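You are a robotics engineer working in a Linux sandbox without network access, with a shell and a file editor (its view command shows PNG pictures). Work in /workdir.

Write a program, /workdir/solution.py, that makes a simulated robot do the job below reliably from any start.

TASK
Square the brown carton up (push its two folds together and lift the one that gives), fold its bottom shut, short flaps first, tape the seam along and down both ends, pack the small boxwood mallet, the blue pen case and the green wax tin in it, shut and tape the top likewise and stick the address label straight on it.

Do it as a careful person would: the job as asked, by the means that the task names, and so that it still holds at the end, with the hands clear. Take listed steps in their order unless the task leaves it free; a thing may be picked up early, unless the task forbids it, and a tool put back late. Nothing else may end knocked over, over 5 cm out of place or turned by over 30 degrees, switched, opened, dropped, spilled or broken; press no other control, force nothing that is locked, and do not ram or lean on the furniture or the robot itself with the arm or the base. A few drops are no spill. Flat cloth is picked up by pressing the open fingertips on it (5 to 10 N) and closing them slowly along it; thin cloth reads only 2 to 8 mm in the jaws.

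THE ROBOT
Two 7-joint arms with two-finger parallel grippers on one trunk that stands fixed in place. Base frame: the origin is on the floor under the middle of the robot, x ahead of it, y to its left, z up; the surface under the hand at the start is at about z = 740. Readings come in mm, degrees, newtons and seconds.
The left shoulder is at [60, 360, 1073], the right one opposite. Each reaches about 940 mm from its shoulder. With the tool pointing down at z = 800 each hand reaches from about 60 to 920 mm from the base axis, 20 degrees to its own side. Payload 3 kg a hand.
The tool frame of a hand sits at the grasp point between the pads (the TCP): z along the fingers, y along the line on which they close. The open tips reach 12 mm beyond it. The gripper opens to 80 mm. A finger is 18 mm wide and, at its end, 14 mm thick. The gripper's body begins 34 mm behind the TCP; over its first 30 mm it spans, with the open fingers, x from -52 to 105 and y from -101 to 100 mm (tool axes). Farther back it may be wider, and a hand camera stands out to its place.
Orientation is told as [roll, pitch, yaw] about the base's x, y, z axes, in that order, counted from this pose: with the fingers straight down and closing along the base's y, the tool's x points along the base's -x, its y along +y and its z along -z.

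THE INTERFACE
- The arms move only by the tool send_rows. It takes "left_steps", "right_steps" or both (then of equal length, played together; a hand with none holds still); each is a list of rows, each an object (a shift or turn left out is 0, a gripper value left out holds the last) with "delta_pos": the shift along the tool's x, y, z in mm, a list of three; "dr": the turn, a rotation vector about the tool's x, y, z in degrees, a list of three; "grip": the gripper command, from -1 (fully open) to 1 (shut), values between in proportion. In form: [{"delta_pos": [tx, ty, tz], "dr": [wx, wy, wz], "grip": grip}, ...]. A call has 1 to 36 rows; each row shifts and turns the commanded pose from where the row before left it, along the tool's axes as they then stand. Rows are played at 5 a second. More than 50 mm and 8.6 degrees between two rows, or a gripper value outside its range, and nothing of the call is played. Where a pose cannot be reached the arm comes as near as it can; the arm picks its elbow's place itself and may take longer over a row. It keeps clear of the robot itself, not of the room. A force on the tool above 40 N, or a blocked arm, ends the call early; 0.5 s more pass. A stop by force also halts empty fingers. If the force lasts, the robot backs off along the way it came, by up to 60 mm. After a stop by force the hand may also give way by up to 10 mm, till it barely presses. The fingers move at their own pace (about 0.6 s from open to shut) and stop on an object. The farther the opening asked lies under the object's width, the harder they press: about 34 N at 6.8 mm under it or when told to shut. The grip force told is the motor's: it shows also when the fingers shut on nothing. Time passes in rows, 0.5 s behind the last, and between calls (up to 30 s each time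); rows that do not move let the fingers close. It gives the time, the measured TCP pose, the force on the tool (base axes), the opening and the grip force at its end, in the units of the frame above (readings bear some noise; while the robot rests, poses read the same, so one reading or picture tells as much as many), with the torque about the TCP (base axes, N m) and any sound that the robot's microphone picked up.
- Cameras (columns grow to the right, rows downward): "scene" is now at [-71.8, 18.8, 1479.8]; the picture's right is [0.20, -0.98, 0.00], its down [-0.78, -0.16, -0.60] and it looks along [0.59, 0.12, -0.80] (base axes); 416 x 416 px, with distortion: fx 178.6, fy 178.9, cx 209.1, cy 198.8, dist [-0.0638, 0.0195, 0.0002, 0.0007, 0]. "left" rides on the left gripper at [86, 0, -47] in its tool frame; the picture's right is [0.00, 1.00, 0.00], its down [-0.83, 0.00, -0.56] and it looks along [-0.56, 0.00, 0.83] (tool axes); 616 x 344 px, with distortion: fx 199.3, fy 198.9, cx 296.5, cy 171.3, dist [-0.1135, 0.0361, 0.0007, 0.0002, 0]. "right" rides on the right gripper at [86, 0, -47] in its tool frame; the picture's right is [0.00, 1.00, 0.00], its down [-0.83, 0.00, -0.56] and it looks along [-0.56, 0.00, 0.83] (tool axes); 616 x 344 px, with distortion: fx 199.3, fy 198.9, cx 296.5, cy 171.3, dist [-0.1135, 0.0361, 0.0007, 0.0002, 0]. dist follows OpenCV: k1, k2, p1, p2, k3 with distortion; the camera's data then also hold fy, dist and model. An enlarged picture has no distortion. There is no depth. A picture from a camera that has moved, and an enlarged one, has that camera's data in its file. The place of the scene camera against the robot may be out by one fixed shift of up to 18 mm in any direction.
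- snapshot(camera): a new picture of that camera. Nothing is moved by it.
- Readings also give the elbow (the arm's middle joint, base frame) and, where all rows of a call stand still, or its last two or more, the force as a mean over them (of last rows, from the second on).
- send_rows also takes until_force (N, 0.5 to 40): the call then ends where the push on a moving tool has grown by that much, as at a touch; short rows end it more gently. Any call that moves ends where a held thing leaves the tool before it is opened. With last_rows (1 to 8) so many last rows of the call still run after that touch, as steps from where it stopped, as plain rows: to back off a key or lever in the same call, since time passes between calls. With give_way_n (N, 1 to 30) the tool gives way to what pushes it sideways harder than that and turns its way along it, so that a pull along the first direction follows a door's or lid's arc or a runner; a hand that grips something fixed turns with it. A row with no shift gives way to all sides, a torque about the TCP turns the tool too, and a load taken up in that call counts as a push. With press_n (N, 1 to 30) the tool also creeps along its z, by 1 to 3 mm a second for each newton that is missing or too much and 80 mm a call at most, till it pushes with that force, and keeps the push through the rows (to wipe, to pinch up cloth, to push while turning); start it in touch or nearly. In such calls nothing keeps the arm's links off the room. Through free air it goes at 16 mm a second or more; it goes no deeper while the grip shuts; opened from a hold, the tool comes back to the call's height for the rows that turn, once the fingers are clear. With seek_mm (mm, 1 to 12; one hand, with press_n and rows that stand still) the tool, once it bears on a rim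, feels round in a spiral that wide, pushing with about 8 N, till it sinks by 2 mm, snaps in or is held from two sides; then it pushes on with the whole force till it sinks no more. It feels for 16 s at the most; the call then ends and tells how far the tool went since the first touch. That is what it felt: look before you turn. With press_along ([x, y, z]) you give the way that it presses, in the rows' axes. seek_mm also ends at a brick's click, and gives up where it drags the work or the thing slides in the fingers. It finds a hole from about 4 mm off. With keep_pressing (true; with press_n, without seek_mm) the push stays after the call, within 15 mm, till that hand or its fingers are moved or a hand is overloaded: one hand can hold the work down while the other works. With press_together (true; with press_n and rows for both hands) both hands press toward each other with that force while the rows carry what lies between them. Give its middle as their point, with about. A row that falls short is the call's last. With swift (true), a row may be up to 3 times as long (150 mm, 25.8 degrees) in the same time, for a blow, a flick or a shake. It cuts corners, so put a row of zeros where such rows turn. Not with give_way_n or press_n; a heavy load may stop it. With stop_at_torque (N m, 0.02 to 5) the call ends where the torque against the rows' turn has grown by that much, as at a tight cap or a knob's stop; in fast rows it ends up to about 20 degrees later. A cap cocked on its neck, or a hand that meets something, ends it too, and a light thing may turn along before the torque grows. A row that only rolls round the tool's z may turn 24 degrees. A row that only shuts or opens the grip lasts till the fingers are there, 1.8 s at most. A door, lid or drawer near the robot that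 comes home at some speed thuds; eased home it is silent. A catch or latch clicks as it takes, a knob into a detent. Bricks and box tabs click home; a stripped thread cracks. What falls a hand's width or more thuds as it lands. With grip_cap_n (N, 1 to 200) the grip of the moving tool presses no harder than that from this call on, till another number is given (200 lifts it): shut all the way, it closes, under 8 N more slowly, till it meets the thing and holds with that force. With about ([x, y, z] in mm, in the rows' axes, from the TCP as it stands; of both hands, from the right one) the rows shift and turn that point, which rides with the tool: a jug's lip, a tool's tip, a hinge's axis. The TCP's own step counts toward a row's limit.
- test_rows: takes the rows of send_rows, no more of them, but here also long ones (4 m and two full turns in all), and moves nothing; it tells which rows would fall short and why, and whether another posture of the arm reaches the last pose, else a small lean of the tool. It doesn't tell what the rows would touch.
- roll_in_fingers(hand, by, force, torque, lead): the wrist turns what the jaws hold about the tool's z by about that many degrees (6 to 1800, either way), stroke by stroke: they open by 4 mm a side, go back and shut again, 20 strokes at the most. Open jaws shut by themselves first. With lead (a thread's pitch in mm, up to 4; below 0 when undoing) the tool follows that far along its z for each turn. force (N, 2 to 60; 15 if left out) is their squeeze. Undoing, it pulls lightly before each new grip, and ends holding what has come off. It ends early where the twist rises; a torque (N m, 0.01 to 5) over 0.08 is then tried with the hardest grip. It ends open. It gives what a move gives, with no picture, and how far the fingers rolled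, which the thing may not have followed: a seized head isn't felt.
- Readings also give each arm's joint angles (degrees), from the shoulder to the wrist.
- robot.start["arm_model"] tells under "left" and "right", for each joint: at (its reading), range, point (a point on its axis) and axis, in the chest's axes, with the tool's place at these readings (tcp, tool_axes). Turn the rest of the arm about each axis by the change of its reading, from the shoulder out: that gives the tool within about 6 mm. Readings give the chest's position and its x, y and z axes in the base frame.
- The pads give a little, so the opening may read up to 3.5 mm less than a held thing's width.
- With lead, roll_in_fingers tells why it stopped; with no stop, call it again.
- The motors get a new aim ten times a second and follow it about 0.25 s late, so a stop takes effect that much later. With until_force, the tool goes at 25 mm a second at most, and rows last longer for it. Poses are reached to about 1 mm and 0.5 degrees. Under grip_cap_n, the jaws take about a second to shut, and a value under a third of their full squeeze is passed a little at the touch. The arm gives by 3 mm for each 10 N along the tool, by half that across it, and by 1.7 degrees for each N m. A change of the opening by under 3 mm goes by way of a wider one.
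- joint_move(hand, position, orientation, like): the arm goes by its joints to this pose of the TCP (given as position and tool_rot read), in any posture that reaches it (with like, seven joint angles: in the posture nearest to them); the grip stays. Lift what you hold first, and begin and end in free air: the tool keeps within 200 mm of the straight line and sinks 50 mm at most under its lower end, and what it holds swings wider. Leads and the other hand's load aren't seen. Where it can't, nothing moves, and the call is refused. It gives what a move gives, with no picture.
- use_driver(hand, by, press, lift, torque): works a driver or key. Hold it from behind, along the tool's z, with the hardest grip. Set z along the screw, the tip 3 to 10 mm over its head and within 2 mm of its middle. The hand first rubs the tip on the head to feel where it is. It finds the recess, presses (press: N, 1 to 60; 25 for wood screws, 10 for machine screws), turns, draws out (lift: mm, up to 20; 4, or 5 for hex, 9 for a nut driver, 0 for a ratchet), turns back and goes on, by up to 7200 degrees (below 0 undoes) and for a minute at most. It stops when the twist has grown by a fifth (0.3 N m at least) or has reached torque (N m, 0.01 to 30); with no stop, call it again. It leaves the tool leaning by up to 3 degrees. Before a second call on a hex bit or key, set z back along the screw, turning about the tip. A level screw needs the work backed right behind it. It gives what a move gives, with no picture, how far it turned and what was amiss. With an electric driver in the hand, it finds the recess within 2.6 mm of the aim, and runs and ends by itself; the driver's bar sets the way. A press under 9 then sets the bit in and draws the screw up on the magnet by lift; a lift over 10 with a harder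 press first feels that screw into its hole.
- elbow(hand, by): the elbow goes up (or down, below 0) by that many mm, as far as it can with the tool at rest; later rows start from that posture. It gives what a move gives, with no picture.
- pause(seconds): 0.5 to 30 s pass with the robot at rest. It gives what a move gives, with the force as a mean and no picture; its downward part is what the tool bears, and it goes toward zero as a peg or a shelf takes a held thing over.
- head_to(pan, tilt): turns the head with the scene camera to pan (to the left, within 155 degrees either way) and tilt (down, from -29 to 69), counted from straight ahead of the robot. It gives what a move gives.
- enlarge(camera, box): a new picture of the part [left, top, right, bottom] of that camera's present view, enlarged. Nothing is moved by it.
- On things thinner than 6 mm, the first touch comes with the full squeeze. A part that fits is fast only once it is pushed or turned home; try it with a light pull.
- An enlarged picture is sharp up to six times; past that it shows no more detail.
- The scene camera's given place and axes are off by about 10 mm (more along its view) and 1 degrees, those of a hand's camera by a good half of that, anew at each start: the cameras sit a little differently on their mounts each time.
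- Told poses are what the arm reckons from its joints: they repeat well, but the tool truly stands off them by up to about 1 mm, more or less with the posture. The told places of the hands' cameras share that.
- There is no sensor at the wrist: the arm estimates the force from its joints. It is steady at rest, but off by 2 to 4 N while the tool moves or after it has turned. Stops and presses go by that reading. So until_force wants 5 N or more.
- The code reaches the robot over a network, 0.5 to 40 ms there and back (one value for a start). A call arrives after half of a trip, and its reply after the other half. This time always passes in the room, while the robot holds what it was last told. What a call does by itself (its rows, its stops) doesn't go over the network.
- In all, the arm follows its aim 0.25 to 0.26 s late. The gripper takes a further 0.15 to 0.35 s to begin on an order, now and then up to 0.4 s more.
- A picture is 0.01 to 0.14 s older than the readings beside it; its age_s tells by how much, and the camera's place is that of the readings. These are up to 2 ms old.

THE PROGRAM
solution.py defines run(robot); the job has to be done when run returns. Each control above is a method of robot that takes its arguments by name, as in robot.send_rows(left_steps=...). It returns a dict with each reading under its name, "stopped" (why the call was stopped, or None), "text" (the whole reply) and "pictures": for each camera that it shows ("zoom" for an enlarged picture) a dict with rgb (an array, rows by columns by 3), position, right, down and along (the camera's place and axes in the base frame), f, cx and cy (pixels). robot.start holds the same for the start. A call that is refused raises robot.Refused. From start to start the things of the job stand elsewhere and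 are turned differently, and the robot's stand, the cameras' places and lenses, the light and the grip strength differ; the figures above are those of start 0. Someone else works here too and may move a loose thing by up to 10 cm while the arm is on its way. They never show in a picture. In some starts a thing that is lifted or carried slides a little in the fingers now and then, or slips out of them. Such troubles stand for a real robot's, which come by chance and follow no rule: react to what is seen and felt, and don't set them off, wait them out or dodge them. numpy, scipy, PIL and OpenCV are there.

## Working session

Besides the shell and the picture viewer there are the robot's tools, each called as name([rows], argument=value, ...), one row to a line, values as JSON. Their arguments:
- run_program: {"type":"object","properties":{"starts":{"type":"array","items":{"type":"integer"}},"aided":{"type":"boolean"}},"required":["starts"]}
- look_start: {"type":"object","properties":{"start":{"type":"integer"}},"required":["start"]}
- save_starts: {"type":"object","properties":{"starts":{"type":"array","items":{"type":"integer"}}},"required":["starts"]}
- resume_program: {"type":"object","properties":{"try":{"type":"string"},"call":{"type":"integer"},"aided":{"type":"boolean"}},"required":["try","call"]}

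Start 0 reads:
clock: 0.0
left_position: [409.5, 316.7, 1077.3]
left_tool_rot: [0.0, 0.2, 0.0]
left_wrist_force: [0.0, 0.0, 0.0]
left_wrist_torque: [0.0, 0.0, 0.0]
left_finger_gap: 79.9
left_finger_force: 0.1
left_joint angles: [4.0, -35.6, 2.8, 151.4, 1.8, 64.4, 5.5]
left_elbow: [-57.0, 364.1, 1378.0]
right_position: [408.7, -31.2, 1082.9]
right_tool_rot: [0.1, 0.1, 0.1]
right_wrist_force: [0.0, 0.0, 0.0]
right_wrist_torque: [0.0, 0.0, 0.0]
right_finger_gap: 79.9
right_finger_force: 0.1
right_joint angles: [38.2, -12.2, 4.9, 130.5, 1.3, 61.7, 42.2]
right_elbow: [65.9, -346.1, 1399.2]
chest position: [-0.1, 0.1, 1073.0]
chest axes: [[1.0, 0.0004, 0.0], [-0.0004, 1.0, 0.0], [0.0, 0.0, 1.0]]
head pan, tilt: [11.6, 53.0]
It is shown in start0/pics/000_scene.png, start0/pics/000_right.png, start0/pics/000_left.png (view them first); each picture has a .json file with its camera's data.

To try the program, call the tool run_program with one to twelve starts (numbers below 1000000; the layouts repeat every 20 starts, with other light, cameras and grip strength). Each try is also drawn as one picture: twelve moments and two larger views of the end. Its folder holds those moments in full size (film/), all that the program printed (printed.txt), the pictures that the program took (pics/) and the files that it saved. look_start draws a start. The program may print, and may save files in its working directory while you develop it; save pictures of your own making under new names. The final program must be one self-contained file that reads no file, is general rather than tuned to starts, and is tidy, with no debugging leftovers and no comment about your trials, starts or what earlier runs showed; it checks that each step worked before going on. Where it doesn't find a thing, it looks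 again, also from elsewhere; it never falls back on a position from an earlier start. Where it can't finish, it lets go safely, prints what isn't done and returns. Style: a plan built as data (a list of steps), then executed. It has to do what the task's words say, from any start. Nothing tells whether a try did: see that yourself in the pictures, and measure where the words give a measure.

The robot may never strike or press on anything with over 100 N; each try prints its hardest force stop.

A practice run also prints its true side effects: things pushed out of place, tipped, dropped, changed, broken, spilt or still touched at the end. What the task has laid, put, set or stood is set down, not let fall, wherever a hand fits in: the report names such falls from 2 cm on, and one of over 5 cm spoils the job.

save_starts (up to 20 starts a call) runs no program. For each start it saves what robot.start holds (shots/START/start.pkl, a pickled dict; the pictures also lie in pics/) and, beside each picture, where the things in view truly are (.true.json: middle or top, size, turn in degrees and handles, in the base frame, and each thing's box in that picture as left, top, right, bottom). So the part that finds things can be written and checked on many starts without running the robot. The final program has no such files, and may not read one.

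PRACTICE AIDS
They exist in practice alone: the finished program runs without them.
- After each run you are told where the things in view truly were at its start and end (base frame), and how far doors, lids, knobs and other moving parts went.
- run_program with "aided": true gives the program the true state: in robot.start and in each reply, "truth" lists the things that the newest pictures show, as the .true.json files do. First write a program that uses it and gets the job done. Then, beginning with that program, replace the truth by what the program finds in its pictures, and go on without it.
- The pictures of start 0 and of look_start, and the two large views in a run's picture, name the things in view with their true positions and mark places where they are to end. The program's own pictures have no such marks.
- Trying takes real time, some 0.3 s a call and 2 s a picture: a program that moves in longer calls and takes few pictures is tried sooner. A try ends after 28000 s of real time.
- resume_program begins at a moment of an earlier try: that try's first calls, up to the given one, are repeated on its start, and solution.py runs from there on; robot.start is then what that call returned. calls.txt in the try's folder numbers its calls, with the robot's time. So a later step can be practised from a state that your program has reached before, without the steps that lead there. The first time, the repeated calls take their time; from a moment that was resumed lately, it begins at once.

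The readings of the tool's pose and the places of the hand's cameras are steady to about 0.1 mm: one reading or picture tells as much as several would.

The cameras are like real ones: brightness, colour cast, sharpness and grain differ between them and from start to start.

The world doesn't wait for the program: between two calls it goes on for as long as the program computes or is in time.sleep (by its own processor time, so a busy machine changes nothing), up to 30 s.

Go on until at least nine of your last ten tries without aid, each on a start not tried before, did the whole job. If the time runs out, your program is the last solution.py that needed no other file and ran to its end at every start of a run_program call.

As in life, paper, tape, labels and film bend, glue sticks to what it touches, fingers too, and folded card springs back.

```bash
cd /workdir; ls -laR . | head -50; cat start0/pics/*.json; nproc; free -g
```

```text
.:
total 16
drwxr-xr-x  4 agent agent 4096 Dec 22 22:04 .
drwxr-xr-x 22 root  root  4096 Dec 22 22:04 ..
drwxr-xr-x  2 agent agent 4096 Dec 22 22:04 pics
drwxr-xr-x  3 agent agent 4096 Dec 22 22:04 start0

./pics:
total 8
drwxr-xr-x 2 agent agent 4096 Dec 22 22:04 .
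drwxr-xr-x 4 agent agent 4096 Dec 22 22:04 ..

./start0:
total 12
drwxr-xr-x 3 agent agent 4096 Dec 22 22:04 .
drwxr-xr-x 4 agent agent 4096 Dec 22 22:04 ..
drwxr-xr-x 2 agent agent 4096 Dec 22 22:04 pics

./start0/pics:
total 884
drwxr-xr-x 2 agent agent   4096 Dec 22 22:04 .
drwxr-xr-x 3 agent agent   4096 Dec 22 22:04 ..
-rw-r--r-- 1 agent agent    272 Jan  1  1970 000_left.json
-rw-r--r-- 1 agent agent 300303 Jan  1  1970 000_left.png
-rw-r--r-- 1 agent agent    270 Jan  1  1970 000_right.json
-rw-r--r-- 1 agent agent 316305 Jan  1  1970 000_right.png
-rw-r--r-- 1 agent agent    269 Jan  1  1970 000_scene.json
-rw-r--r-- 1 agent agent 262035 Jan  1  1970 000_scene.png
{"position": [323.4, 317.2, 1124.3], "right": [0.0005, 1.0, 0.0001], "down": [0.8297, -0.0005, 0.5582], "along": [0.5582, -0.0002, -0.8297], "f": 199.3, "cx": 296.5, "cy": 171.3, "fy": 198.9, "dist": [-0.1135, 0.0361, 0.0007, 0.0002, 0], "model": "radial", "age_s": 0.033}{"position": [322.3, -31.2, 1130.0], "right": [-0.0006, 1.0, 0.0007], "down": [0.8284, 0.0001, 0.5601], "along": [0.5601, 0.0009, -0.8284], "f": 199.3, "cx": 296.5, "cy": 171.3, "fy": 198.9, "dist": [-0.1135, 0.0361, 0.0007, 0.0002, 0], "model": "radial", "age_s": 0.04}{"position": [-71.8, 18.8, 1479.8], "right": [0.201, -0.9796, 0.0], "down": [-0.782, -0.1604, -0.6023], "along": [0.59, 0.1211, -0.7983], "f": 178.6, "cx": 209.1, "cy": 198.8, "fy": 178.9, "dist": [-0.0638, 0.0195, 0.0002, 0.0007, 0], "model": "radial", "age_s": 0.038}2
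               total        used        free      shared  buff/cache   available
Mem:               3           0           3           0           0           3
Swap:              0           0           0
```

View /workdir/start0/pics/000_scene.png

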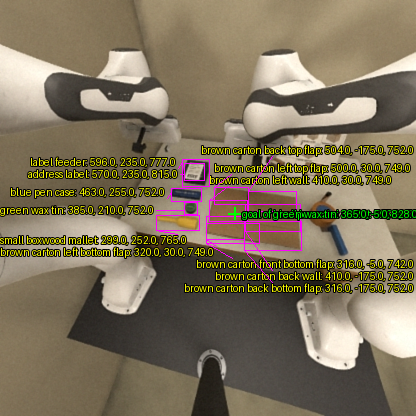

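View /workdir/start0/pics/000_right.png

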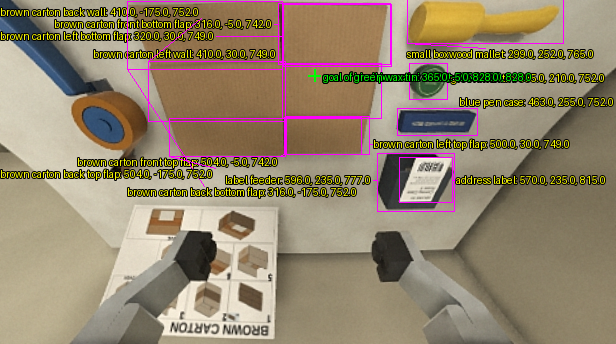

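View /workdir/start0/pics/000_left.png

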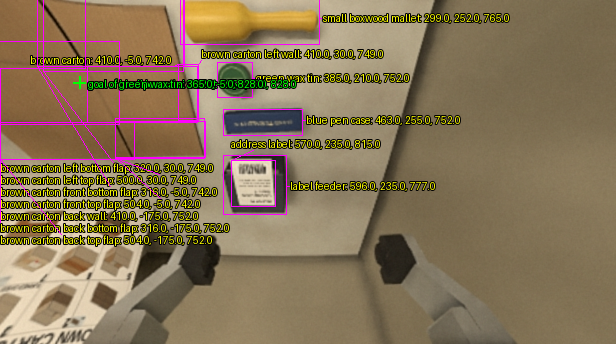

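save_starts(starts=[0,1,2,3,4,5,6,7,8,9,10,11,12,13,14,15,16,17,18,19])

```text
shots/0: start.pkl, pics/000_scene.true.json, pics/000_right.true.json, pics/000_left.true.json
shots/1: start.pkl, pics/000_scene.true.json, pics/000_right.true.json, pics/000_left.true.json
shots/2: start.pkl, pics/000_scene.true.json, pics/000_right.true.json, pics/000_left.true.json
shots/3: start.pkl, pics/000_scene.true.json, pics/000_right.true.json, pics/000_left.true.json
shots/4: start.pkl, pics/000_scene.true.json, pics/000_right.true.json, pics/000_left.true.json
shots/5: start.pkl, pics/000_scene.true.json, pics/000_right.true.json, pics/000_left.true.json
shots/6: start.pkl, pics/000_scene.true.json, pics/000_right.true.json, pics/000_left.true.json
shots/7: start.pkl, pics/000_scene.true.json, pics/000_right.true.json, pics/000_left.true.json
shots/8: start.pkl, pics/000_scene.true.json, pics/000_right.true.json, pics/000_left.true.json
shots/9: start.pkl, pics/000_scene.true.json, pics/000_right.true.json, pics/000_left.true.json
shots/10: start.pkl, pics/000_scene.true.json, pics/000_right.true.json, pics/000_left.true.json
shots/11: start.pkl, pics/000_scene.true.json, pics/000_right.true.json, pics/000_left.true.json
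shots/12: start.pkl, pics/000_scene.true.json, pics/000_right.true.json, pics/000_left.true.json
shots/13: start.pkl, pics/000_scene.true.json, pics/000_right.true.json, pics/000_left.true.json
shots/14: start.pkl, pics/000_scene.true.json, pics/000_right.true.json, pics/000_left.true.json
shots/15: start.pkl, pics/000_scene.true.json, pics/000_right.true.json, pics/000_left.true.json
shots/16: start.pkl, pics/000_scene.true.json, pics/000_right.true.json, pics/000_left.true.json
shots/17: start.pkl, pics/000_scene.true.json, pics/000_right.true.json, pics/000_left.true.json
shots/18: start.pkl, pics/000_scene.true.json, pics/000_right.true.json, pics/000_left.true.json
shots/19: start.pkl, pics/000_scene.true.json, pics/000_right.true.json, pics/000_left.true.json
```

look_start(start=0)

```text
clock: 0.0
left_position: [409.5, 316.7, 1077.3]
left_tool_rot: [0.0, 0.2, 0.0]
left_wrist_force: [0.0, 0.0, 0.0]
left_wrist_torque: [0.0, 0.0, 0.0]
left_finger_gap: 79.9
left_finger_force: 0.1
left_joint angles: [4.0, -35.6, 2.8, 151.4, 1.8, 64.4, 5.5]
left_elbow: [-57.0, 364.1, 1378.0]
right_position: [408.7, -31.2, 1082.9]
right_tool_rot: [0.1, 0.1, 0.1]
right_wrist_force: [0.0, 0.0, 0.0]
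right_wrist_torque: [0.0, 0.0, 0.0]
right_finger_gap: 79.9
right_finger_force: 0.1
right_joint angles: [38.2, -12.2, 4.9, 130.5, 1.3, 61.7, 42.2]
right_elbow: [65.9, -346.1, 1399.2]
chest position: [-0.1, 0.1, 1073.0]
chest axes: [[1.0, 0.0004, 0.0], [-0.0004, 1.0, 0.0], [0.0, 0.0, 1.0]]
head pan, tilt: [11.6, 53.0]
pictures: runs/002_start0/pics/000_scene.png, runs/002_start0/pics/000_right.png, runs/002_start0/pics/000_left.png
```

```bash
cd /workdir; ls shots/0/pics; python3 -c "
import json,pickle
for c in ['scene','right','left']:
    d=json.load(open(f'shots/0/pics/000_{c}.true.json'))
    print(c, type(d))
    if isinstance(d,dict):
        for k,v in d.items():
            if isinstance(v,list):
                for x in v: print('  ',x)
            else: print(k,v)
    else:
        for x in d: print('  ',x)
s=pickle.load(open('shots/0/start.pkl','rb'))
for k,v in s.items():
    if k!='pictures': print(k,':',v)
for k,v in s['pictures'].items():
    print(k,{a:(b if a!='rgb' else b.shape) for a,b in v.items()})
"; python3 -V; pip list 2>/dev/null
```

```text
000_left.json
000_left.png
000_left.true.json
000_right.json
000_right.png
000_right.true.json
000_scene.json
000_scene.png
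000_scene.true.json
scene <class 'dict'>
time_s 0.0
   {'name': 'brown carton', 'centre': [410.0, -5.0, 742.0], 'size': [240.0, 101.0, 4.0], 'yaw': -90.0, 'tilt': 0, 'foot_top_z': [740.0, 743.0]}
   {'name': 'small boxwood mallet', 'centre': [299.0, 252.0, 765.0], 'size': [54.0, 54.0, 195.0], 'yaw': 0.0, 'tilt': 91, 'foot_top_z': [732.0, 798.0], 'box': [156, 215, 199, 230]}
   {'name': 'brown carton inside', 'top': [365.0, -5.0, 828.0], 'size': [228.0, 158.0], 'yaw': -90.0}
   {'name': 'blue pen case', 'centre': [463.0, 255.0, 752.0], 'size': [150.0, 40.0, 24.0], 'yaw': -88.0, 'tilt': 0, 'foot_top_z': [740.0, 764.0], 'box': [171, 188, 201, 201]}
   {'name': 'green wax tin', 'centre': [385.0, 210.0, 752.0], 'size': [56.0, 56.0, 24.0], 'yaw': -90.0, 'tilt': 0, 'foot_top_z': [740.0, 764.0], 'box': [184, 202, 197, 214]}
   {'name': 'address label', 'centre': [570.0, 235.0, 815.0], 'size': [76.0, 114.0, 0.0], 'yaw': -90.0, 'tilt': 0, 'foot_top_z': [814.0, 816.0], 'box': [184, 163, 204, 180]}
   {'name': 'brown carton left wall', 'centre': [410.0, 30.0, 749.0], 'moves': 'turns', 'axis': [-1.0, 0.0, 0.0], 'pivot': [410.0, -55.0, 750.0], 'now': 2.0, 'shut_open': [90.0, 0.0], 'box': [209, 200, 247, 221]}
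   {'name': 'brown carton left bottom flap', 'centre': [320.0, 30.0, 749.0], 'handles': [[285.0, 3.0, 750.0]], 'moves': 'turns', 'axis': [0.0, -1.0, 0.03], 'pivot': [363.0, 30.0, 749.0], 'now': 0.0, 'shut_open': [90.0, 0.0], 'box': [206, 216, 244, 239]}
   {'name': 'brown carton left top flap', 'centre': [500.0, 30.0, 749.0], 'handles': [[535.0, 30.0, 749.0]], 'moves': 'turns', 'axis': [0.0, 1.0, -0.03], 'pivot': [457.0, 30.0, 749.0], 'now': 0.0, 'shut_open': [90.0, 0.0], 'box': [214, 187, 248, 204]}
   {'name': 'brown carton front bottom flap', 'centre': [316.0, -5.0, 742.0], 'handles': [[281.0, 34.0, 742.0]], 'moves': 'turns', 'axis': [0.0, 1.0, 0.0], 'pivot': [359.0, -5.0, 742.0], 'now': 0.0, 'shut_open': [90.0, 0.0], 'box': [206, 223, 259, 243]}
   {'name': 'brown carton front top flap', 'centre': [504.0, -5.0, 742.0], 'handles': [[539.0, -5.0, 742.0]], 'moves': 'turns', 'axis': [0.0, -1.0, 0.0], 'pivot': [461.0, -5.0, 742.0], 'now': 0.0, 'shut_open': [90.0, 0.0]}
   {'name': 'brown carton back wall', 'centre': [410.0, -175.0, 752.0], 'moves': 'turns', 'axis': [-1.0, 0.0, 0.0], 'pivot': [410.0, -295.0, 750.0], 'now': 178.0, 'shut_open': [90.0, 0.0], 'box': [245, 204, 300, 231]}
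   {'name': 'label feeder', 'centre': [596.0, 235.0, 777.0], 'size': [120.0, 118.0, 75.0], 'yaw': -90.0, 'tilt': 0, 'foot_top_z': [740.0, 815.0], 'box': [182, 159, 209, 186]}
   {'name': 'brown carton back bottom flap', 'centre': [316.0, -175.0, 752.0], 'handles': [[281.0, -214.0, 752.0]], 'moves': 'turns', 'axis': [0.0, -1.0, 0.0], 'pivot': [359.0, -175.0, 752.0], 'now': 0.0, 'shut_open': [90.0, 0.0], 'box': [244, 221, 301, 250]}
   {'name': 'brown carton back top flap', 'centre': [504.0, -175.0, 752.0], 'handles': [[539.0, -175.0, 752.0]], 'moves': 'turns', 'axis': [0.0, 1.0, 0.0], 'pivot': [461.0, -175.0, 752.0], 'now': 0.0, 'shut_open': [90.0, 0.0], 'box': [248, 191, 296, 211]}
right <class 'dict'>
time_s 0.0
   {'name': 'brown carton', 'centre': [410.0, -5.0, 742.0], 'size': [240.0, 101.0, 4.0], 'yaw': -90.0, 'tilt': 0, 'foot_top_z': [740.0, 743.0]}
   {'name': 'small boxwood mallet', 'centre': [299.0, 252.0, 765.0], 'size': [54.0, 54.0, 195.0], 'yaw': 0.0, 'tilt': 91, 'foot_top_z': [732.0, 798.0], 'box': [407, -9, 563, 43]}
   {'name': 'brown carton inside', 'top': [365.0, -5.0, 828.0], 'size': [228.0, 158.0], 'yaw': -90.0}
   {'name': 'blue pen case', 'centre': [463.0, 255.0, 752.0], 'size': [150.0, 40.0, 24.0], 'yaw': -88.0, 'tilt': 0, 'foot_top_z': [740.0, 764.0], 'box': [397, 108, 477, 135]}
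   {'name': 'green wax tin', 'centre': [385.0, 210.0, 752.0], 'size': [56.0, 56.0, 24.0], 'yaw': -90.0, 'tilt': 0, 'foot_top_z': [740.0, 764.0], 'box': [409, 63, 447, 99]}
   {'name': 'address label', 'centre': [570.0, 235.0, 815.0], 'size': [76.0, 114.0, 0.0], 'yaw': -90.0, 'tilt': 0, 'foot_top_z': [814.0, 816.0], 'box': [399, 157, 452, 202]}
   {'name': 'brown carton left wall', 'centre': [410.0, 30.0, 749.0], 'moves': 'turns', 'axis': [-1.0, 0.0, 0.0], 'pivot': [410.0, -55.0, 750.0], 'now': 2.0, 'shut_open': [90.0, 0.0], 'box': [282, 63, 381, 118]}
   {'name': 'brown carton left bottom flap', 'centre': [320.0, 30.0, 749.0], 'handles': [[285.0, 3.0, 750.0]], 'moves': 'turns', 'axis': [0.0, -1.0, 0.03], 'pivot': [363.0, 30.0, 749.0], 'now': 0.0, 'shut_open': [90.0, 0.0], 'box': [283, 4, 391, 66]}
   {'name': 'brown carton left top flap', 'centre': [500.0, 30.0, 749.0], 'handles': [[535.0, 30.0, 749.0]], 'moves': 'turns', 'axis': [0.0, 1.0, -0.03], 'pivot': [457.0, 30.0, 749.0], 'now': 0.0, 'shut_open': [90.0, 0.0], 'box': [286, 116, 369, 154]}
   {'name': 'brown carton front bottom flap', 'centre': [316.0, -5.0, 742.0], 'handles': [[281.0, 34.0, 742.0]], 'moves': 'turns', 'axis': [0.0, 1.0, 0.0], 'pivot': [359.0, -5.0, 742.0], 'now': 0.0, 'shut_open': [90.0, 0.0], 'box': [278, 3, 390, 64]}
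   {'name': 'brown carton front top flap', 'centre': [504.0, -5.0, 742.0], 'handles': [[539.0, -5.0, 742.0]], 'moves': 'turns', 'axis': [0.0, -1.0, 0.0], 'pivot': [461.0, -5.0, 742.0], 'now': 0.0, 'shut_open': [90.0, 0.0], 'box': [284, 117, 361, 154]}
   {'name': 'brown carton back wall', 'centre': [410.0, -175.0, 752.0], 'moves': 'turns', 'axis': [-1.0, 0.0, 0.0], 'pivot': [410.0, -295.0, 750.0], 'now': 178.0, 'shut_open': [90.0, 0.0], 'box': [148, 61, 285, 121]}
   {'name': 'label feeder', 'centre': [596.0, 235.0, 777.0], 'size': [120.0, 118.0, 75.0], 'yaw': -90.0, 'tilt': 0, 'foot_top_z': [740.0, 815.0], 'box': [377, 153, 454, 211]}
   {'name': 'brown carton back bottom flap', 'centre': [316.0, -175.0, 752.0], 'handles': [[281.0, -214.0, 752.0]], 'moves': 'turns', 'axis': [0.0, -1.0, 0.0], 'pivot': [359.0, -175.0, 752.0], 'now': 0.0, 'shut_open': [90.0, 0.0], 'box': [127, 1, 282, 69]}
   {'name': 'brown carton back top flap', 'centre': [504.0, -175.0, 752.0], 'handles': [[539.0, -175.0, 752.0]], 'moves': 'turns', 'axis': [0.0, 1.0, 0.0], 'pivot': [461.0, -175.0, 752.0], 'now': 0.0, 'shut_open': [90.0, 0.0], 'box': [169, 118, 285, 156]}
left <class 'dict'>
time_s 0.0
   {'name': 'brown carton', 'centre': [410.0, -5.0, 742.0], 'size': [240.0, 101.0, 4.0], 'yaw': -90.0, 'tilt': 0, 'foot_top_z': [740.0, 743.0], 'box': [178, 64, 198, 120]}
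   {'name': 'small boxwood mallet', 'centre': [299.0, 252.0, 765.0], 'size': [54.0, 54.0, 195.0], 'yaw': 0.0, 'tilt': 91, 'foot_top_z': [732.0, 798.0], 'box': [180, -2, 319, 44]}
   {'name': 'brown carton inside', 'top': [365.0, -5.0, 828.0], 'size': [228.0, 158.0], 'yaw': -90.0}
   {'name': 'blue pen case', 'centre': [463.0, 255.0, 752.0], 'size': [150.0, 40.0, 24.0], 'yaw': -88.0, 'tilt': 0, 'foot_top_z': [740.0, 764.0], 'box': [223, 109, 302, 135]}
   {'name': 'green wax tin', 'centre': [385.0, 210.0, 752.0], 'size': [56.0, 56.0, 24.0], 'yaw': -90.0, 'tilt': 0, 'foot_top_z': [740.0, 764.0], 'box': [217, 62, 252, 97]}
   {'name': 'address label', 'centre': [570.0, 235.0, 815.0], 'size': [76.0, 114.0, 0.0], 'yaw': -90.0, 'tilt': 0, 'foot_top_z': [814.0, 816.0], 'box': [231, 160, 275, 206]}
   {'name': 'brown carton left wall', 'centre': [410.0, 30.0, 749.0], 'moves': 'turns', 'axis': [-1.0, 0.0, 0.0], 'pivot': [410.0, -55.0, 750.0], 'now': 2.0, 'shut_open': [90.0, 0.0], 'box': [87, 66, 197, 122]}
   {'name': 'brown carton left bottom flap', 'centre': [320.0, 30.0, 749.0], 'handles': [[285.0, 3.0, 750.0]], 'moves': 'turns', 'axis': [0.0, -1.0, 0.03], 'pivot': [363.0, 30.0, 749.0], 'now': 0.0, 'shut_open': [90.0, 0.0], 'box': [43, -1, 183, 71]}
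   {'name': 'brown carton left top flap', 'centre': [500.0, 30.0, 749.0], 'handles': [[535.0, 30.0, 749.0]], 'moves': 'turns', 'axis': [0.0, 1.0, -0.03], 'pivot': [457.0, 30.0, 749.0], 'now': 0.0, 'shut_open': [90.0, 0.0], 'box': [115, 118, 204, 158]}
   {'name': 'brown carton front bottom flap', 'centre': [316.0, -5.0, 742.0], 'handles': [[281.0, 34.0, 742.0]], 'moves': 'turns', 'axis': [0.0, 1.0, 0.0], 'pivot': [359.0, -5.0, 742.0], 'now': 0.0, 'shut_open': [90.0, 0.0], 'box': [37, -5, 184, 66]}
   {'name': 'brown carton front top flap', 'centre': [504.0, -5.0, 742.0], 'handles': [[539.0, -5.0, 742.0]], 'moves': 'turns', 'axis': [0.0, -1.0, 0.0], 'pivot': [461.0, -5.0, 742.0], 'now': 0.0, 'shut_open': [90.0, 0.0], 'box': [115, 121, 205, 157]}
   {'name': 'brown carton back wall', 'centre': [410.0, -175.0, 752.0], 'moves': 'turns', 'axis': [-1.0, 0.0, 0.0], 'pivot': [410.0, -295.0, 750.0], 'now': 178.0, 'shut_open': [90.0, 0.0], 'box': [-139, 41, 119, 124]}
   {'name': 'label feeder', 'centre': [596.0, 235.0, 777.0], 'size': [120.0, 118.0, 75.0], 'yaw': -90.0, 'tilt': 0, 'foot_top_z': [740.0, 815.0], 'box': [223, 155, 286, 214]}
   {'name': 'brown carton back bottom flap', 'centre': [316.0, -175.0, 752.0], 'handles': [[281.0, -214.0, 752.0]], 'moves': 'turns', 'axis': [0.0, -1.0, 0.0], 'pivot': [359.0, -175.0, 752.0], 'now': 0.0, 'shut_open': [90.0, 0.0], 'box': [-433, -131, 85, 68]}
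   {'name': 'brown carton back top flap', 'centre': [504.0, -175.0, 752.0], 'handles': [[539.0, -175.0, 752.0]], 'moves': 'turns', 'axis': [0.0, 1.0, 0.0], 'pivot': [461.0, -175.0, 752.0], 'now': 0.0, 'shut_open': [90.0, 0.0], 'box': [-11, 122, 134, 159]}
stopped : None
text : clock: 0.0
left_position: [409.5, 316.7, 1077.3]
left_tool_rot: [0.0, 0.2, 0.0]
left_wrist_force: [0.0, 0.0, 0.0]
left_wrist_torque: [0.0, 0.0, 0.0]
left_finger_gap: 79.9
left_finger_force: 0.1
left_joint angles: [4.0, -35.6, 2.8, 151.4, 1.8, 64.4, 5.5]
left_elbow: [-57.0, 364.1, 1378.0]
right_position: [408.7, -31.2, 1082.9]
right_tool_rot: [0.1, 0.1, 0.1]
right_wrist_force: [0.0, 0.0, 0.0]
right_wrist_torque: [0.0, 0.0, 0.0]
right_finger_gap: 79.9
right_finger_force: 0.1
right_joint angles: [38.2, -12.2, 4.9, 130.5, 1.3, 61.7, 42.2]
right_elbow: [65.9, -346.1, 1399.2]
chest position: [-0.1, 0.1, 1073.0]
chest axes: [[1.0, 0.0004, 0.0], [-0.0004, 1.0, 0.0], [0.0, 0.0, 1.0]]
head pan, tilt: [11.6, 53.0]
clock : 0.0
left_position : [409.5, 316.7, 1077.3]
left_tool_rot : [0.0, 0.2, 0.0]
left_wrist_force : [0.0, 0.0, 0.0]
left_wrist_torque : [0.0, 0.0, 0.0]
left_finger_gap : 79.9
left_finger_force : 0.1
left_joint angles : [4.0, -35.6, 2.8, 151.4, 1.8, 64.4, 5.5]
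left_elbow : [-57.0, 364.1, 1378.0]
right_position : [408.7, -31.2, 1082.9]
right_tool_rot : [0.1, 0.1, 0.1]
right_wrist_force : [0.0, 0.0, 0.0]
right_wrist_torque : [0.0, 0.0, 0.0]
right_finger_gap : 79.9
right_finger_force : 0.1
right_joint angles : [38.2, -12.2, 4.9, 130.5, 1.3, 61.7, 42.2]
right_elbow : [65.9, -346.1, 1399.2]
chest position : [-0.1, 0.1, 1073.0]
chest axes : [[1.0, 0.0004, 0.0], [-0.0004, 1.0, 0.0], [0.0, 0.0, 1.0]]
head pan, tilt : [11.6, 53.0]
arm_model : {'left': {'at': [4.02, -35.57, 2.82, 151.39, 1.81, 64.37, 5.53], 'range': [[-164.0, 164.0], [-99.0, 99.0], [-164.0, 164.0], [6.0, 174.0], [-164.0, 164.0], [-33.0, 179.0], [-209.0, 119.0]], 'point': [[60.0, 360.0, 0.0], [60.0, 360.0, 0.0], [-123.3, 372.9, 257.0], [-56.8, 364.1, 305.0], [322.7, 324.9, 211.8], [322.7, 324.9, 211.8], [409.9, 316.4, 104.4]], 'axis': [[0.0, 0.0, -1.0], [0.0701, 0.9975, 0.0], [0.5802, -0.0407, -0.8134], [0.1099, 0.9935, 0.0286], [-0.8958, 0.0865, 0.436], [0.0962, 0.9954, 0.0002], [0.0039, -0.0005, 1.0]], 'slides': [False, False, False, False, False, False, False], 'tcp': [409.5, 316.5, 4.4], 'tool_axes': [[-1.0, -0.0001, 0.0039], [-0.0001, 1.0, 0.0005], [-0.0039, 0.0005, -1.0]]}, 'right': {'at': [38.15, -12.21, 4.85, 130.48, 1.27, 61.7, 42.21], 'range': [[-164.0, 164.0], [-99.0, 99.0], [-164.0, 164.0], [6.0, 174.0], [-164.0, 164.0], [-33.0, 179.0], [-209.0, 119.0]], 'point': [[60.0, -360.0, 0.0], [60.0, -360.0, 0.0], [7.5, -401.3, 308.9], [66.3, -346.2, 326.2], [344.0, -90.8, 216.7], [344.0, -90.8, 216.7], [408.9, -31.5, 109.7]], 'axis': [[0.0, 0.0, 1.0], [-0.6178, 0.7863, 0.0], [-0.1663, -0.1306, 0.9774], [-0.6806, 0.7324, -0.0179], [0.6507, 0.593, -0.4743], [-0.6729, 0.7397, 0.0017], [-0.0013, 0.0011, -1.0]], 'slides': [False, False, False, False, False, False, False],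 'tcp': [408.8, -31.4, 9.7], 'tool_axes': [[-1.0, -0.0015, 0.0013], [-0.0015, 1.0, 0.0011], [-0.0013, 0.0011, -1.0]]}}
scene {'position': array([ -71.8,   18.8, 1479.8]), 'right': array([ 0.201 , -0.9796,  0.    ]), 'down': array([-0.782 , -0.1604, -0.6023]), 'along': array([ 0.59  ,  0.1211, -0.7983]), 'f': 178.6, 'cx': 209.1, 'cy': 198.8, 'fy': 178.9, 'dist': array([-0.0638,  0.0195,  0.0002,  0.0007,  0.    ]), 'model': 'radial', 'age_s': 0.038, 'rgb': (416, 416, 3)}
right {'position': array([ 322.3,  -31.2, 1130. ]), 'right': array([-6.e-04,  1.e+00,  7.e-04]), 'down': array([8.284e-01, 1.000e-04, 5.601e-01]), 'along': array([ 0.5601,  0.0009, -0.8284]), 'f': 199.3, 'cx': 296.5, 'cy': 171.3, 'fy': 198.9, 'dist': array([-0.1135,  0.0361,  0.0007,  0.0002,  0.    ]), 'model': 'radial', 'age_s': 0.04, 'rgb': (344, 616, 3)}
left {'position': array([ 323.4,  317.2, 1124.3]), 'right': array([5.e-04, 1.e+00, 1.e-04]), 'down': array([ 8.297e-01, -5.000e-04,  5.582e-01]), 'along': array([ 5.582e-01, -2.000e-04, -8.297e-01]), 'f': 199.3, 'cx': 296.5, 'cy': 171.3, 'fy': 198.9, 'dist': array([-0.1135,  0.0361,  0.0007,  0.0002,  0.    ]), 'model': 'radial', 'age_s': 0.033, 'rgb': (344, 616, 3)}
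Python 3.13.15
```

```bash
cd /workdir; mkdir -p dev view; cat > dev/montage.py <<'E'
import sys,cv2,numpy as np
def montage(files,cols,scale=1.0,out='view/m.png',label=True):
    ims=[cv2.imread(f) if isinstance(f,str) else f for f in files]
    h=max(i.shape[0] for i in ims); w=max(i.shape[1] for i in ims)
    h=int(h*scale); w=int(w*scale)
    rows=(len(ims)+cols-1)//cols
    M=np.zeros((rows*h,cols*w,3),np.uint8)
    for k,i in enumerate(ims):
        i=cv2.resize(i,(int(i.shape[1]*scale),int(i.shape[0]*scale)),interpolation=cv2.INTER_AREA if scale<1 else cv2.INTER_CUBIC)
        if label and isinstance(files[k],str):
            p=files[k].split('/')
            cv2.putText(i,(p[-3][-10:]+'/' if len(p)>2 else '')+p[-1][:-4],(2,12),0,0.42,(0,255,255),1)
        M[(k//cols)*h:(k//cols)*h+i.shape[0],(k%cols)*w:(k%cols)*w+i.shape[1]]=i
    cv2.imwrite(out,M)
if __name__=='__main__':
    montage(sys.argv[4:],int(sys.argv[2]),float(sys.argv[3]),sys.argv[1])
E
python3 dev/montage.py view/m.png 4 0.7 $(for i in $(seq 0 19); do echo shots/$i/pics/000_right.png; done)
python3 -c "
import json,pickle
for i in range(20):
    D={}
    for c in ['scene','right','left']:
        d=json.load(open(f'shots/{i}/pics/000_{c}.true.json'))
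        for k,v in d.items():
            if isinstance(v,list):
                for x in v: D[x['name']]=x
    s=pickle.load(open(f'shots/{i}/start.pkl','rb'))
    print(i,s['left_position'],s['right_position'],s['chest position'],s['head pan, tilt'])
    print('   ',' | '.join(f\"{k[-8:]} {[int(a) for a in v['centre']]} {v['yaw']:.0f}\" for k,v in D.items() if 'foot_top_z' in v))
    if i<4: print('   ',[v['size'] for k,v in D.items() if 'size' in v])
"
```

```text
0 [409.5, 316.7, 1077.3] [408.7, -31.2, 1082.9] [-0.1, 0.1, 1073.0] [11.6, 53.0]
    n carton [410, -5, 742] -90 | d mallet [299, 252, 765] 0 | pen case [463, 255, 752] -88 |  wax tin [385, 210, 752] -90 | ss label [570, 235, 815] -90 | l feeder [596, 235, 777] -90
    [[240.0, 101.0, 4.0], [54.0, 54.0, 195.0], [228.0, 158.0], [150.0, 40.0, 24.0], [56.0, 56.0, 24.0], [76.0, 114.0, 0.0], [120.0, 118.0, 75.0]]
1 [527.5, 392.1, 1027.6] [507.5, -160.4, 1030.4] [-0.2, 0.0, 1072.8] [15.6, 49.5]
    n carton [558, -3, 742] -95 | d mallet [490, 254, 765] -1 | pen case [696, 211, 752] -95 |  wax tin [611, 173, 752] -71 | ss label [826, 132, 815] -80 | tape gun [710, -427, 769] 10
    [[240.0, 101.0, 4.0], [54.0, 54.0, 195.0], [228.0, 158.0], [150.0, 40.0, 24.0], [56.0, 56.0, 24.0], [76.0, 114.0, 0.0], [307.0, 125.0, 58.0]]
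2 [404.9, 502.9, 1102.6] [612.0, 32.9, 1049.4] [0.1, 0.1, 1072.9] [19.3, 51.7]
    n carton [374, 96, 742] -85 | d mallet [290, 345, 765] -12 | pen case [497, 493, 752] -22 |  wax tin [430, 313, 752] -117 | ss label [549, 287, 815] -105 | leaflet [800, -191, 873] -85 | l feeder [574, 280, 777] -105
    [[240.0, 101.0, 4.0], [54.0, 54.0, 195.0], [228.0, 158.0], [150.0, 40.0, 24.0], [56.0, 56.0, 24.0], [76.0, 114.0, 0.0], [420.0, 193.0, 265.0], [120.0, 118.0, 75.0]]
3 [570.0, 393.3, 1067.2] [406.7, -56.1, 1104.8] [-0.1, 0.0, 1073.1] [16.9, 52.5]
    n carton [399, 3, 742] -65 | d mallet [374, 316, 765] 25 | pen case [525, 264, 752] 113 |  wax tin [652, 94, 752] -110 | ss label [645, 288, 815] -107 | l feeder [670, 280, 777] -107
    [[240.0, 101.0, 4.0], [54.0, 54.0, 195.0], [228.0, 158.0], [150.0, 40.0, 24.0], [56.0, 56.0, 24.0], [76.0, 114.0, 0.0], [120.0, 118.0, 75.0]]
4 [438.1, 272.9, 1008.5] [480.7, -66.8, 1012.4] [0.0, 0.1, 1073.0] [9.1, 46.2]
    d mallet [491, 283, 765] -1 | pen case [682, 275, 752] -80 |  wax tin [583, 259, 752] 130 | ss label [775, 293, 815] -102 | l feeder [801, 287, 777] -102
5 [596.0, 357.0, 1067.6] [406.0, -61.4, 1077.5] [-0.1, -0.2, 1073.1] [9.5, 48.9]
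    n carton [561, -48, 742] -106 | d mallet [375, 287, 765] 3 | pen case [613, 202, 752] 44 |  wax tin [481, 262, 752] 55 | ss label [742, 199, 815] -77 | l feeder [767, 204, 777] -77
6 [517.3, 290.7, 1000.7] [530.8, -138.3, 1107.0] [0.1, -0.0, 1072.9] [12.1, 48.5]
    n carton [533, -31, 742] -25 | d mallet [385, 246, 765] 5 | pen case [628, 242, 752] -80 |  wax tin [520, 198, 752] -81 | ss label [738, 172, 815] -108 | l feeder [763, 164, 777] -108 | tape gun [611, -395, 769] 7
7 [435.0, 429.7, 1004.6] [405.8, -63.6, 1059.2] [0.1, 0.1, 1073.0] [15.4, 49.4]
    n carton [377, 20, 742] -73 | d mallet [348, 286, 765] 3 | pen case [566, 340, 752] -82 |  wax tin [541, 202, 752] 66 | ss label [682, 224, 815] -101 | tape gun [512, -326, 769] 17 | l feeder [707, 219, 777] -101
8 [358.4, 429.6, 1080.9] [409.1, -32.8, 1103.0] [-0.0, -0.2, 1072.9] [18.2, 52.1]
    d mallet [289, 274, 765] -11 | pen case [469, 288, 752] -85 |  wax tin [395, 316, 752] 95 | ss label [612, 317, 815] -120 | l feeder [635, 304, 777] -120
9 [421.9, 315.4, 1061.6] [512.8, -80.6, 1029.0] [0.0, 0.1, 1073.1] [9.2, 38.3]
    n carton [556, -30, 742] -75 | d mallet [493, 267, 765] 9 | pen case [651, 303, 752] -86 |  wax tin [608, 169, 752] 84 | ss label [751, 279, 815] -61
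10 [483.0, 280.7, 1047.1] [551.2, -146.3, 1019.7] [0.0, 0.0, 1073.0] [14.5, 43.8]
    d mallet [481, 267, 765] 6 | pen case [679, 175, 752] -178 |  wax tin [629, 290, 752] 8 | ss label [831, 202, 815] -117 | tape gun [660, -397, 769] 22
11 [423.9, 366.5, 1051.6] [645.1, -41.7, 1018.5] [0.0, 0.1, 1073.0] [10.2, 56.1]
    n carton [417, -1, 742] -81 | d mallet [282, 280, 765] -1 | pen case [441, 261, 752] -120 |  wax tin [628, 94, 752] 176 | ss label [563, 295, 815] -108 | leaflet [782, -177, 873] -85 | l feeder [587, 287, 777] -108
12 [477.8, 332.8, 1015.4] [568.4, -18.7, 1067.4] [0.1, 0.0, 1072.9] [4.6, 51.4]
    d mallet [377, 236, 765] -4 | pen case [574, 365, 752] -95 |  wax tin [484, 268, 752] -110 | ss label [683, 290, 815] -112 | l feeder [707, 280, 777] -112
13 [429.4, 307.0, 1072.9] [406.0, -61.0, 1084.2] [-0.0, -0.0, 1072.8] [8.3, 52.5]
    n carton [410, -5, 742] -90 | d mallet [299, 252, 765] 0 | pen case [440, 347, 752] 157 |  wax tin [459, 177, 752] 18 | ss label [570, 235, 815] -90 | l feeder [596, 235, 777] -90
14 [503.4, 388.0, 1086.3] [480.1, -70.9, 1001.1] [-0.0, 0.0, 1072.9] [1.7, 52.8]
    n carton [610, -5, 742] -90 | d mallet [499, 253, 765] 0 | pen case [633, 305, 752] -24 |  wax tin [627, 183, 752] -28 | ss label [770, 235, 815] -90 | tape gun [619, -416, 769] 10
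15 [474.4, 469.3, 1065.8] [599.0, 25.4, 1100.1] [0.0, -0.1, 1073.2] [16.8, 47.5]
    n carton [455, 51, 742] -98 | d mallet [314, 295, 765] -3 | pen case [496, 273, 752] -108 |  wax tin [397, 250, 752] -85 | ss label [590, 333, 815] -86 | l feeder [616, 334, 777] -86 | leaflet [736, -277, 873] -90
16 [493.1, 266.4, 1083.1] [626.4, -148.4, 1004.6] [-0.1, 0.1, 1073.0] [6.3, 50.0]
    n carton [410, -16, 742] -82 | d mallet [403, 283, 765] 1 | pen case [633, 259, 752] -95 |  wax tin [624, 107, 752] -59 | ss label [720, 212, 815] -89 | tape gun [559, -390, 769] 12 | leaflet [874, -378, 873] -82 | l feeder [746, 213, 777] -89
17 [498.7, 339.9, 1021.5] [509.5, -146.5, 1047.1] [-0.0, 0.1, 1073.2] [9.8, 49.0]
    n carton [373, -42, 742] -76 | d mallet [275, 289, 765] -2 | pen case [525, 211, 752] -97 |  wax tin [372, 253, 752] 128 | ss label [624, 163, 815] -113 | l feeder [647, 153, 777] -113 | leaflet [780, -256, 873] -94 | tape gun [478, -395, 769] 19
18 [440.1, 477.7, 1011.2] [485.5, 6.5, 1109.1] [0.2, -0.1, 1073.0] [19.1, 53.5]
    n carton [395, 67, 742] -69 | d mallet [358, 316, 765] -1 | pen case [516, 366, 752] 171 |  wax tin [466, 282, 752] 22 | ss label [656, 322, 815] -95 | l feeder [682, 320, 777] -95
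19 [525.4, 340.0, 1105.8] [655.6, -110.5, 1028.8] [-0.0, -0.1, 1073.1] [7.8, 47.9]
    n carton [520, 6, 742] -72 | d mallet [388, 268, 765] 6 | pen case [602, 282, 752] -88 |  wax tin [509, 263, 752] 42 | ss label [696, 108, 815] -89 | leaflet [857, -205, 873] -93 | l feeder [722, 108, 777] -89
```

View /workdir/view/m.png

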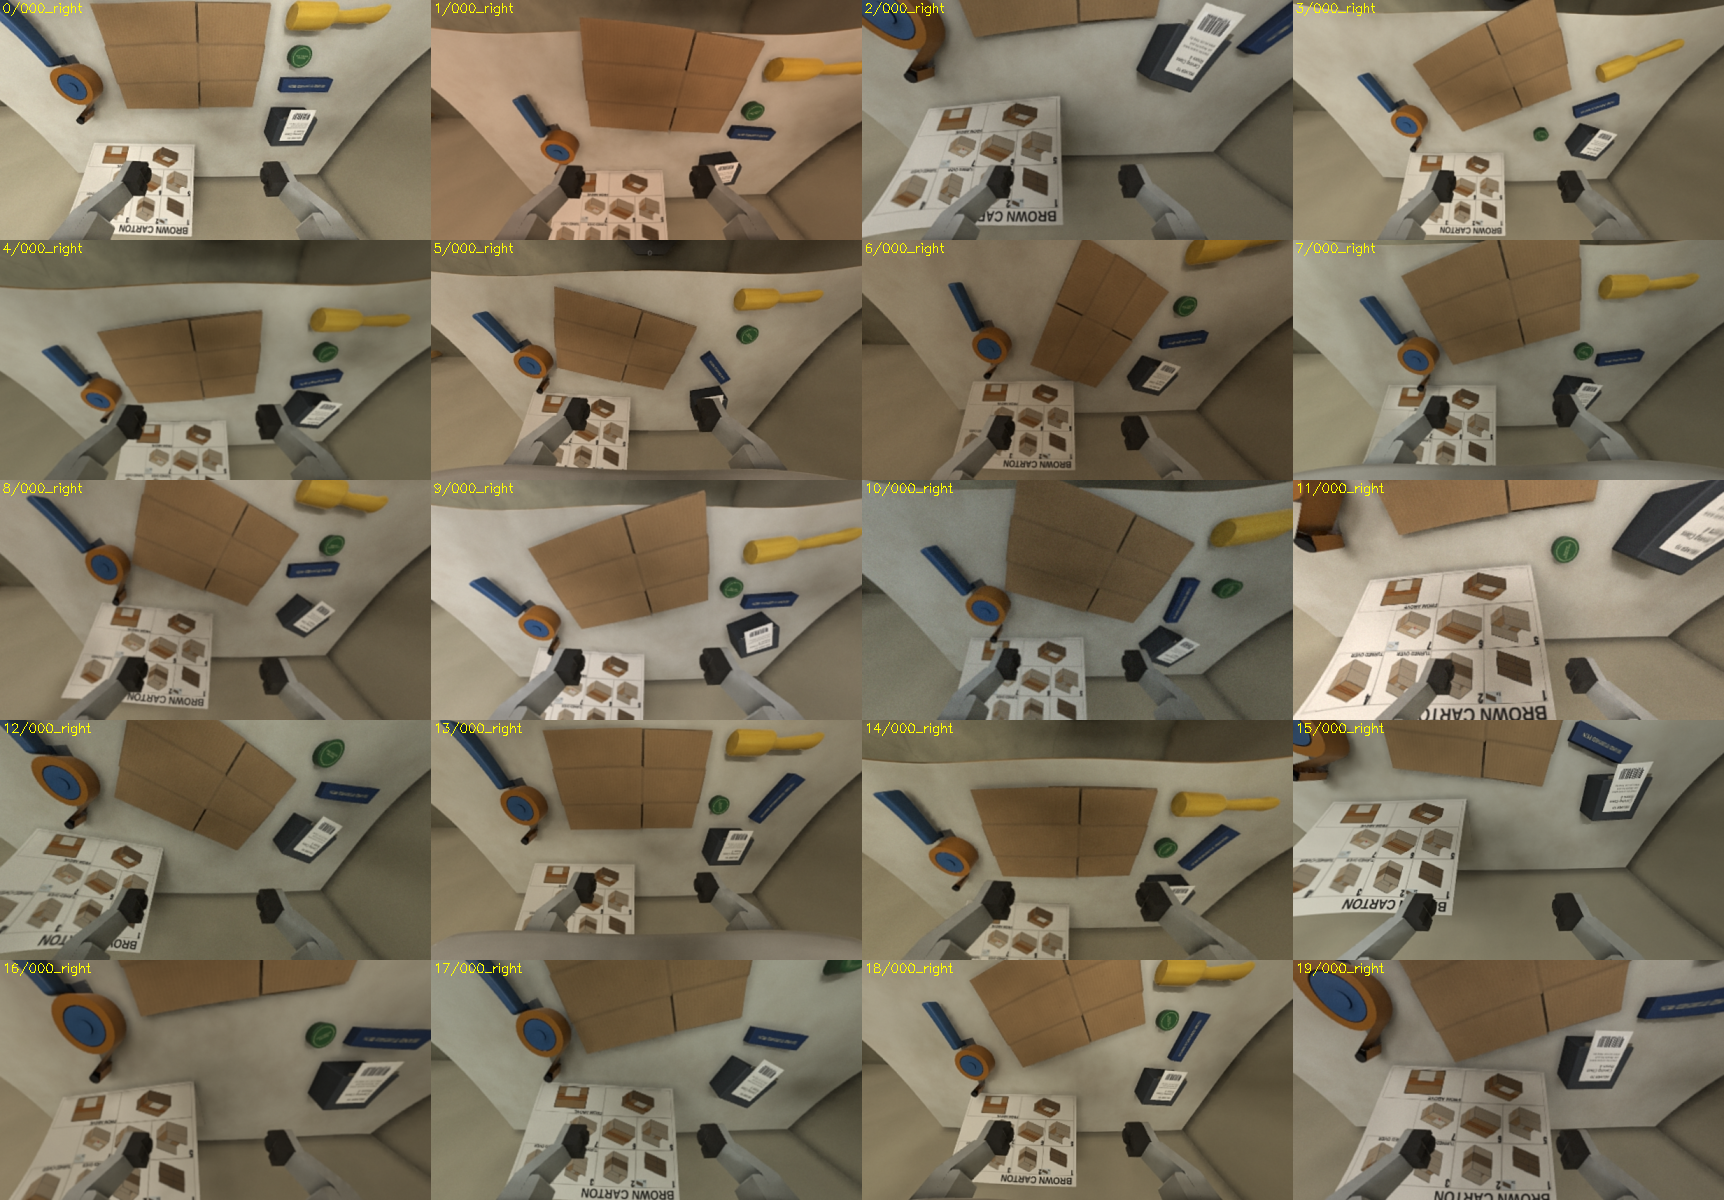

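```bash
cd /workdir; cat > dev/lib0.py <<'E'
import numpy as np, cv2, json, pickle
from scipy.spatial.transform import Rotation as Rot
R0=np.diag([-1.,1,-1])
def V(*a): return np.array(a,float)
def unit(v): v=np.asarray(v,float); return v/np.linalg.norm(v)
def rpy(r,p,y): return Rot.from_euler('xyz',[r,p,y],degrees=True).as_matrix()@R0
def to_rpy(R): return Rot.from_matrix(R@R0).as_euler('xyz',degrees=True).tolist()
def rot(ax,deg): return Rot.from_rotvec(unit(ax)*np.radians(deg)).as_matrix()
def frame(z,x=None,y=None):
    z=unit(z)
    if x is not None:
        y=unit(np.cross(z,x)); x=np.cross(y,z)
    else:
        x=unit(np.cross(y,z)); y=np.cross(z,x)
    return np.c_[x,y,z]
class Bot:
    def __init__(s,robot):
        s.r=robot; s.last=robot.start; s.n=0
    def pose(s,h): return V(*s.last[h+'_position']),rpy(*s.last[h+'_tool_rot'])
    def call(s,name,**k):
        r=getattr(s.r,name)(**k)
        if 'left_position' in r: s.last=r
        return r
    def show(s,tag=''):
        l=s.last
        print(tag,'t',l['clock'],'stop:',l['stopped'])
        for h in('left','right'):
            print('   ',h[0],l[h+'_position'],l[h+'_tool_rot'],'F',l[h+'_wrist_force'],'T',l[h+'_wrist_torque'],'gap',l[h+'_finger_gap'],l[h+'_finger_force'])
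    def go(s,left=None,right=None,step=40,turn=8,**kw):
        tg={h:t for h,t in(('left',left),('right',right)) if t is not None}
        n=1
        for h,t in tg.items():
            p,R=s.pose(h)
            n=max(n,int(np.ceil(np.linalg.norm(t[0]-p)/step)),int(np.ceil(np.degrees(Rot.from_matrix(R.T@t[1]).magnitude())/turn)))
        rows={}
        for h,t in tg.items():
            p,R=s.pose(h); w=Rot.from_matrix(R.T@t[1]).as_rotvec()/n; d=(t[0]-p)/n; L=[]
            for i in range(n):
                row={'delta_pos':(R.T@d).tolist(),'dr':np.degrees(w).tolist()}
                if len(t)>2: row['grip']=t[2]
                L.append(row); R=R@Rot.from_rotvec(w).as_matrix()
            rows[h+'_steps']=L
        for i in range(0,n,36):
            r=s.call('send_rows',**{k:v[i:i+36] for k,v in rows.items()},**kw)
            if r['stopped']: break
        return r
E
cat dev/lib0.py > solution.py; cat >> solution.py <<'E'
def cam_pose(target,along,dist,down):
    # tool pose so that hand camera looks along at target
    a=unit(along); r=unit(np.cross(down,a)); d=np.cross(a,r)
    C=np.c_[r,d,a]; T=np.c_[V(0,1,0),V(-.829,0,-.559),V(-.559,0,.829)]
    R=C@T.T; R=Rot.from_matrix(R).as_matrix()
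    return V(*target)-a*dist-R@V(86,0,-47),R
def run(robot):
    b=Bot(robot)
    r=b.go(left=(V(350,550,1077),rpy(0,0,0)),right=(V(380,-430,950),rpy(0,0,0)))
    print(r['text']); print(r.keys(), r['pictures'].keys())
    r=b.call('head_to',pan=-18,tilt=38); print(r['text'])
    for t in r.get('truth',[]): print(t)
    r=b.call('enlarge',camera='scene',box=[160,150,260,250]); print(r['text'])
    r=b.go(right=cam_pose((780,-260,880),(0.75,0,-.66),400,(0,0,1))); b.show()
    r=b.call('snapshot',camera='right')
    for t in r.get('truth',[]): print(t)
    r=b.call('enlarge',camera='right',box=[150,90,450,260])
    r=b.go(right=cam_pose((480,-420,770),(0.2,0,-1),300,(1,0,0))); b.show()
    r=b.call('snapshot',camera='right')
    for t in r.get('truth',[]): print(t)
E
```

```text
(no output)
```

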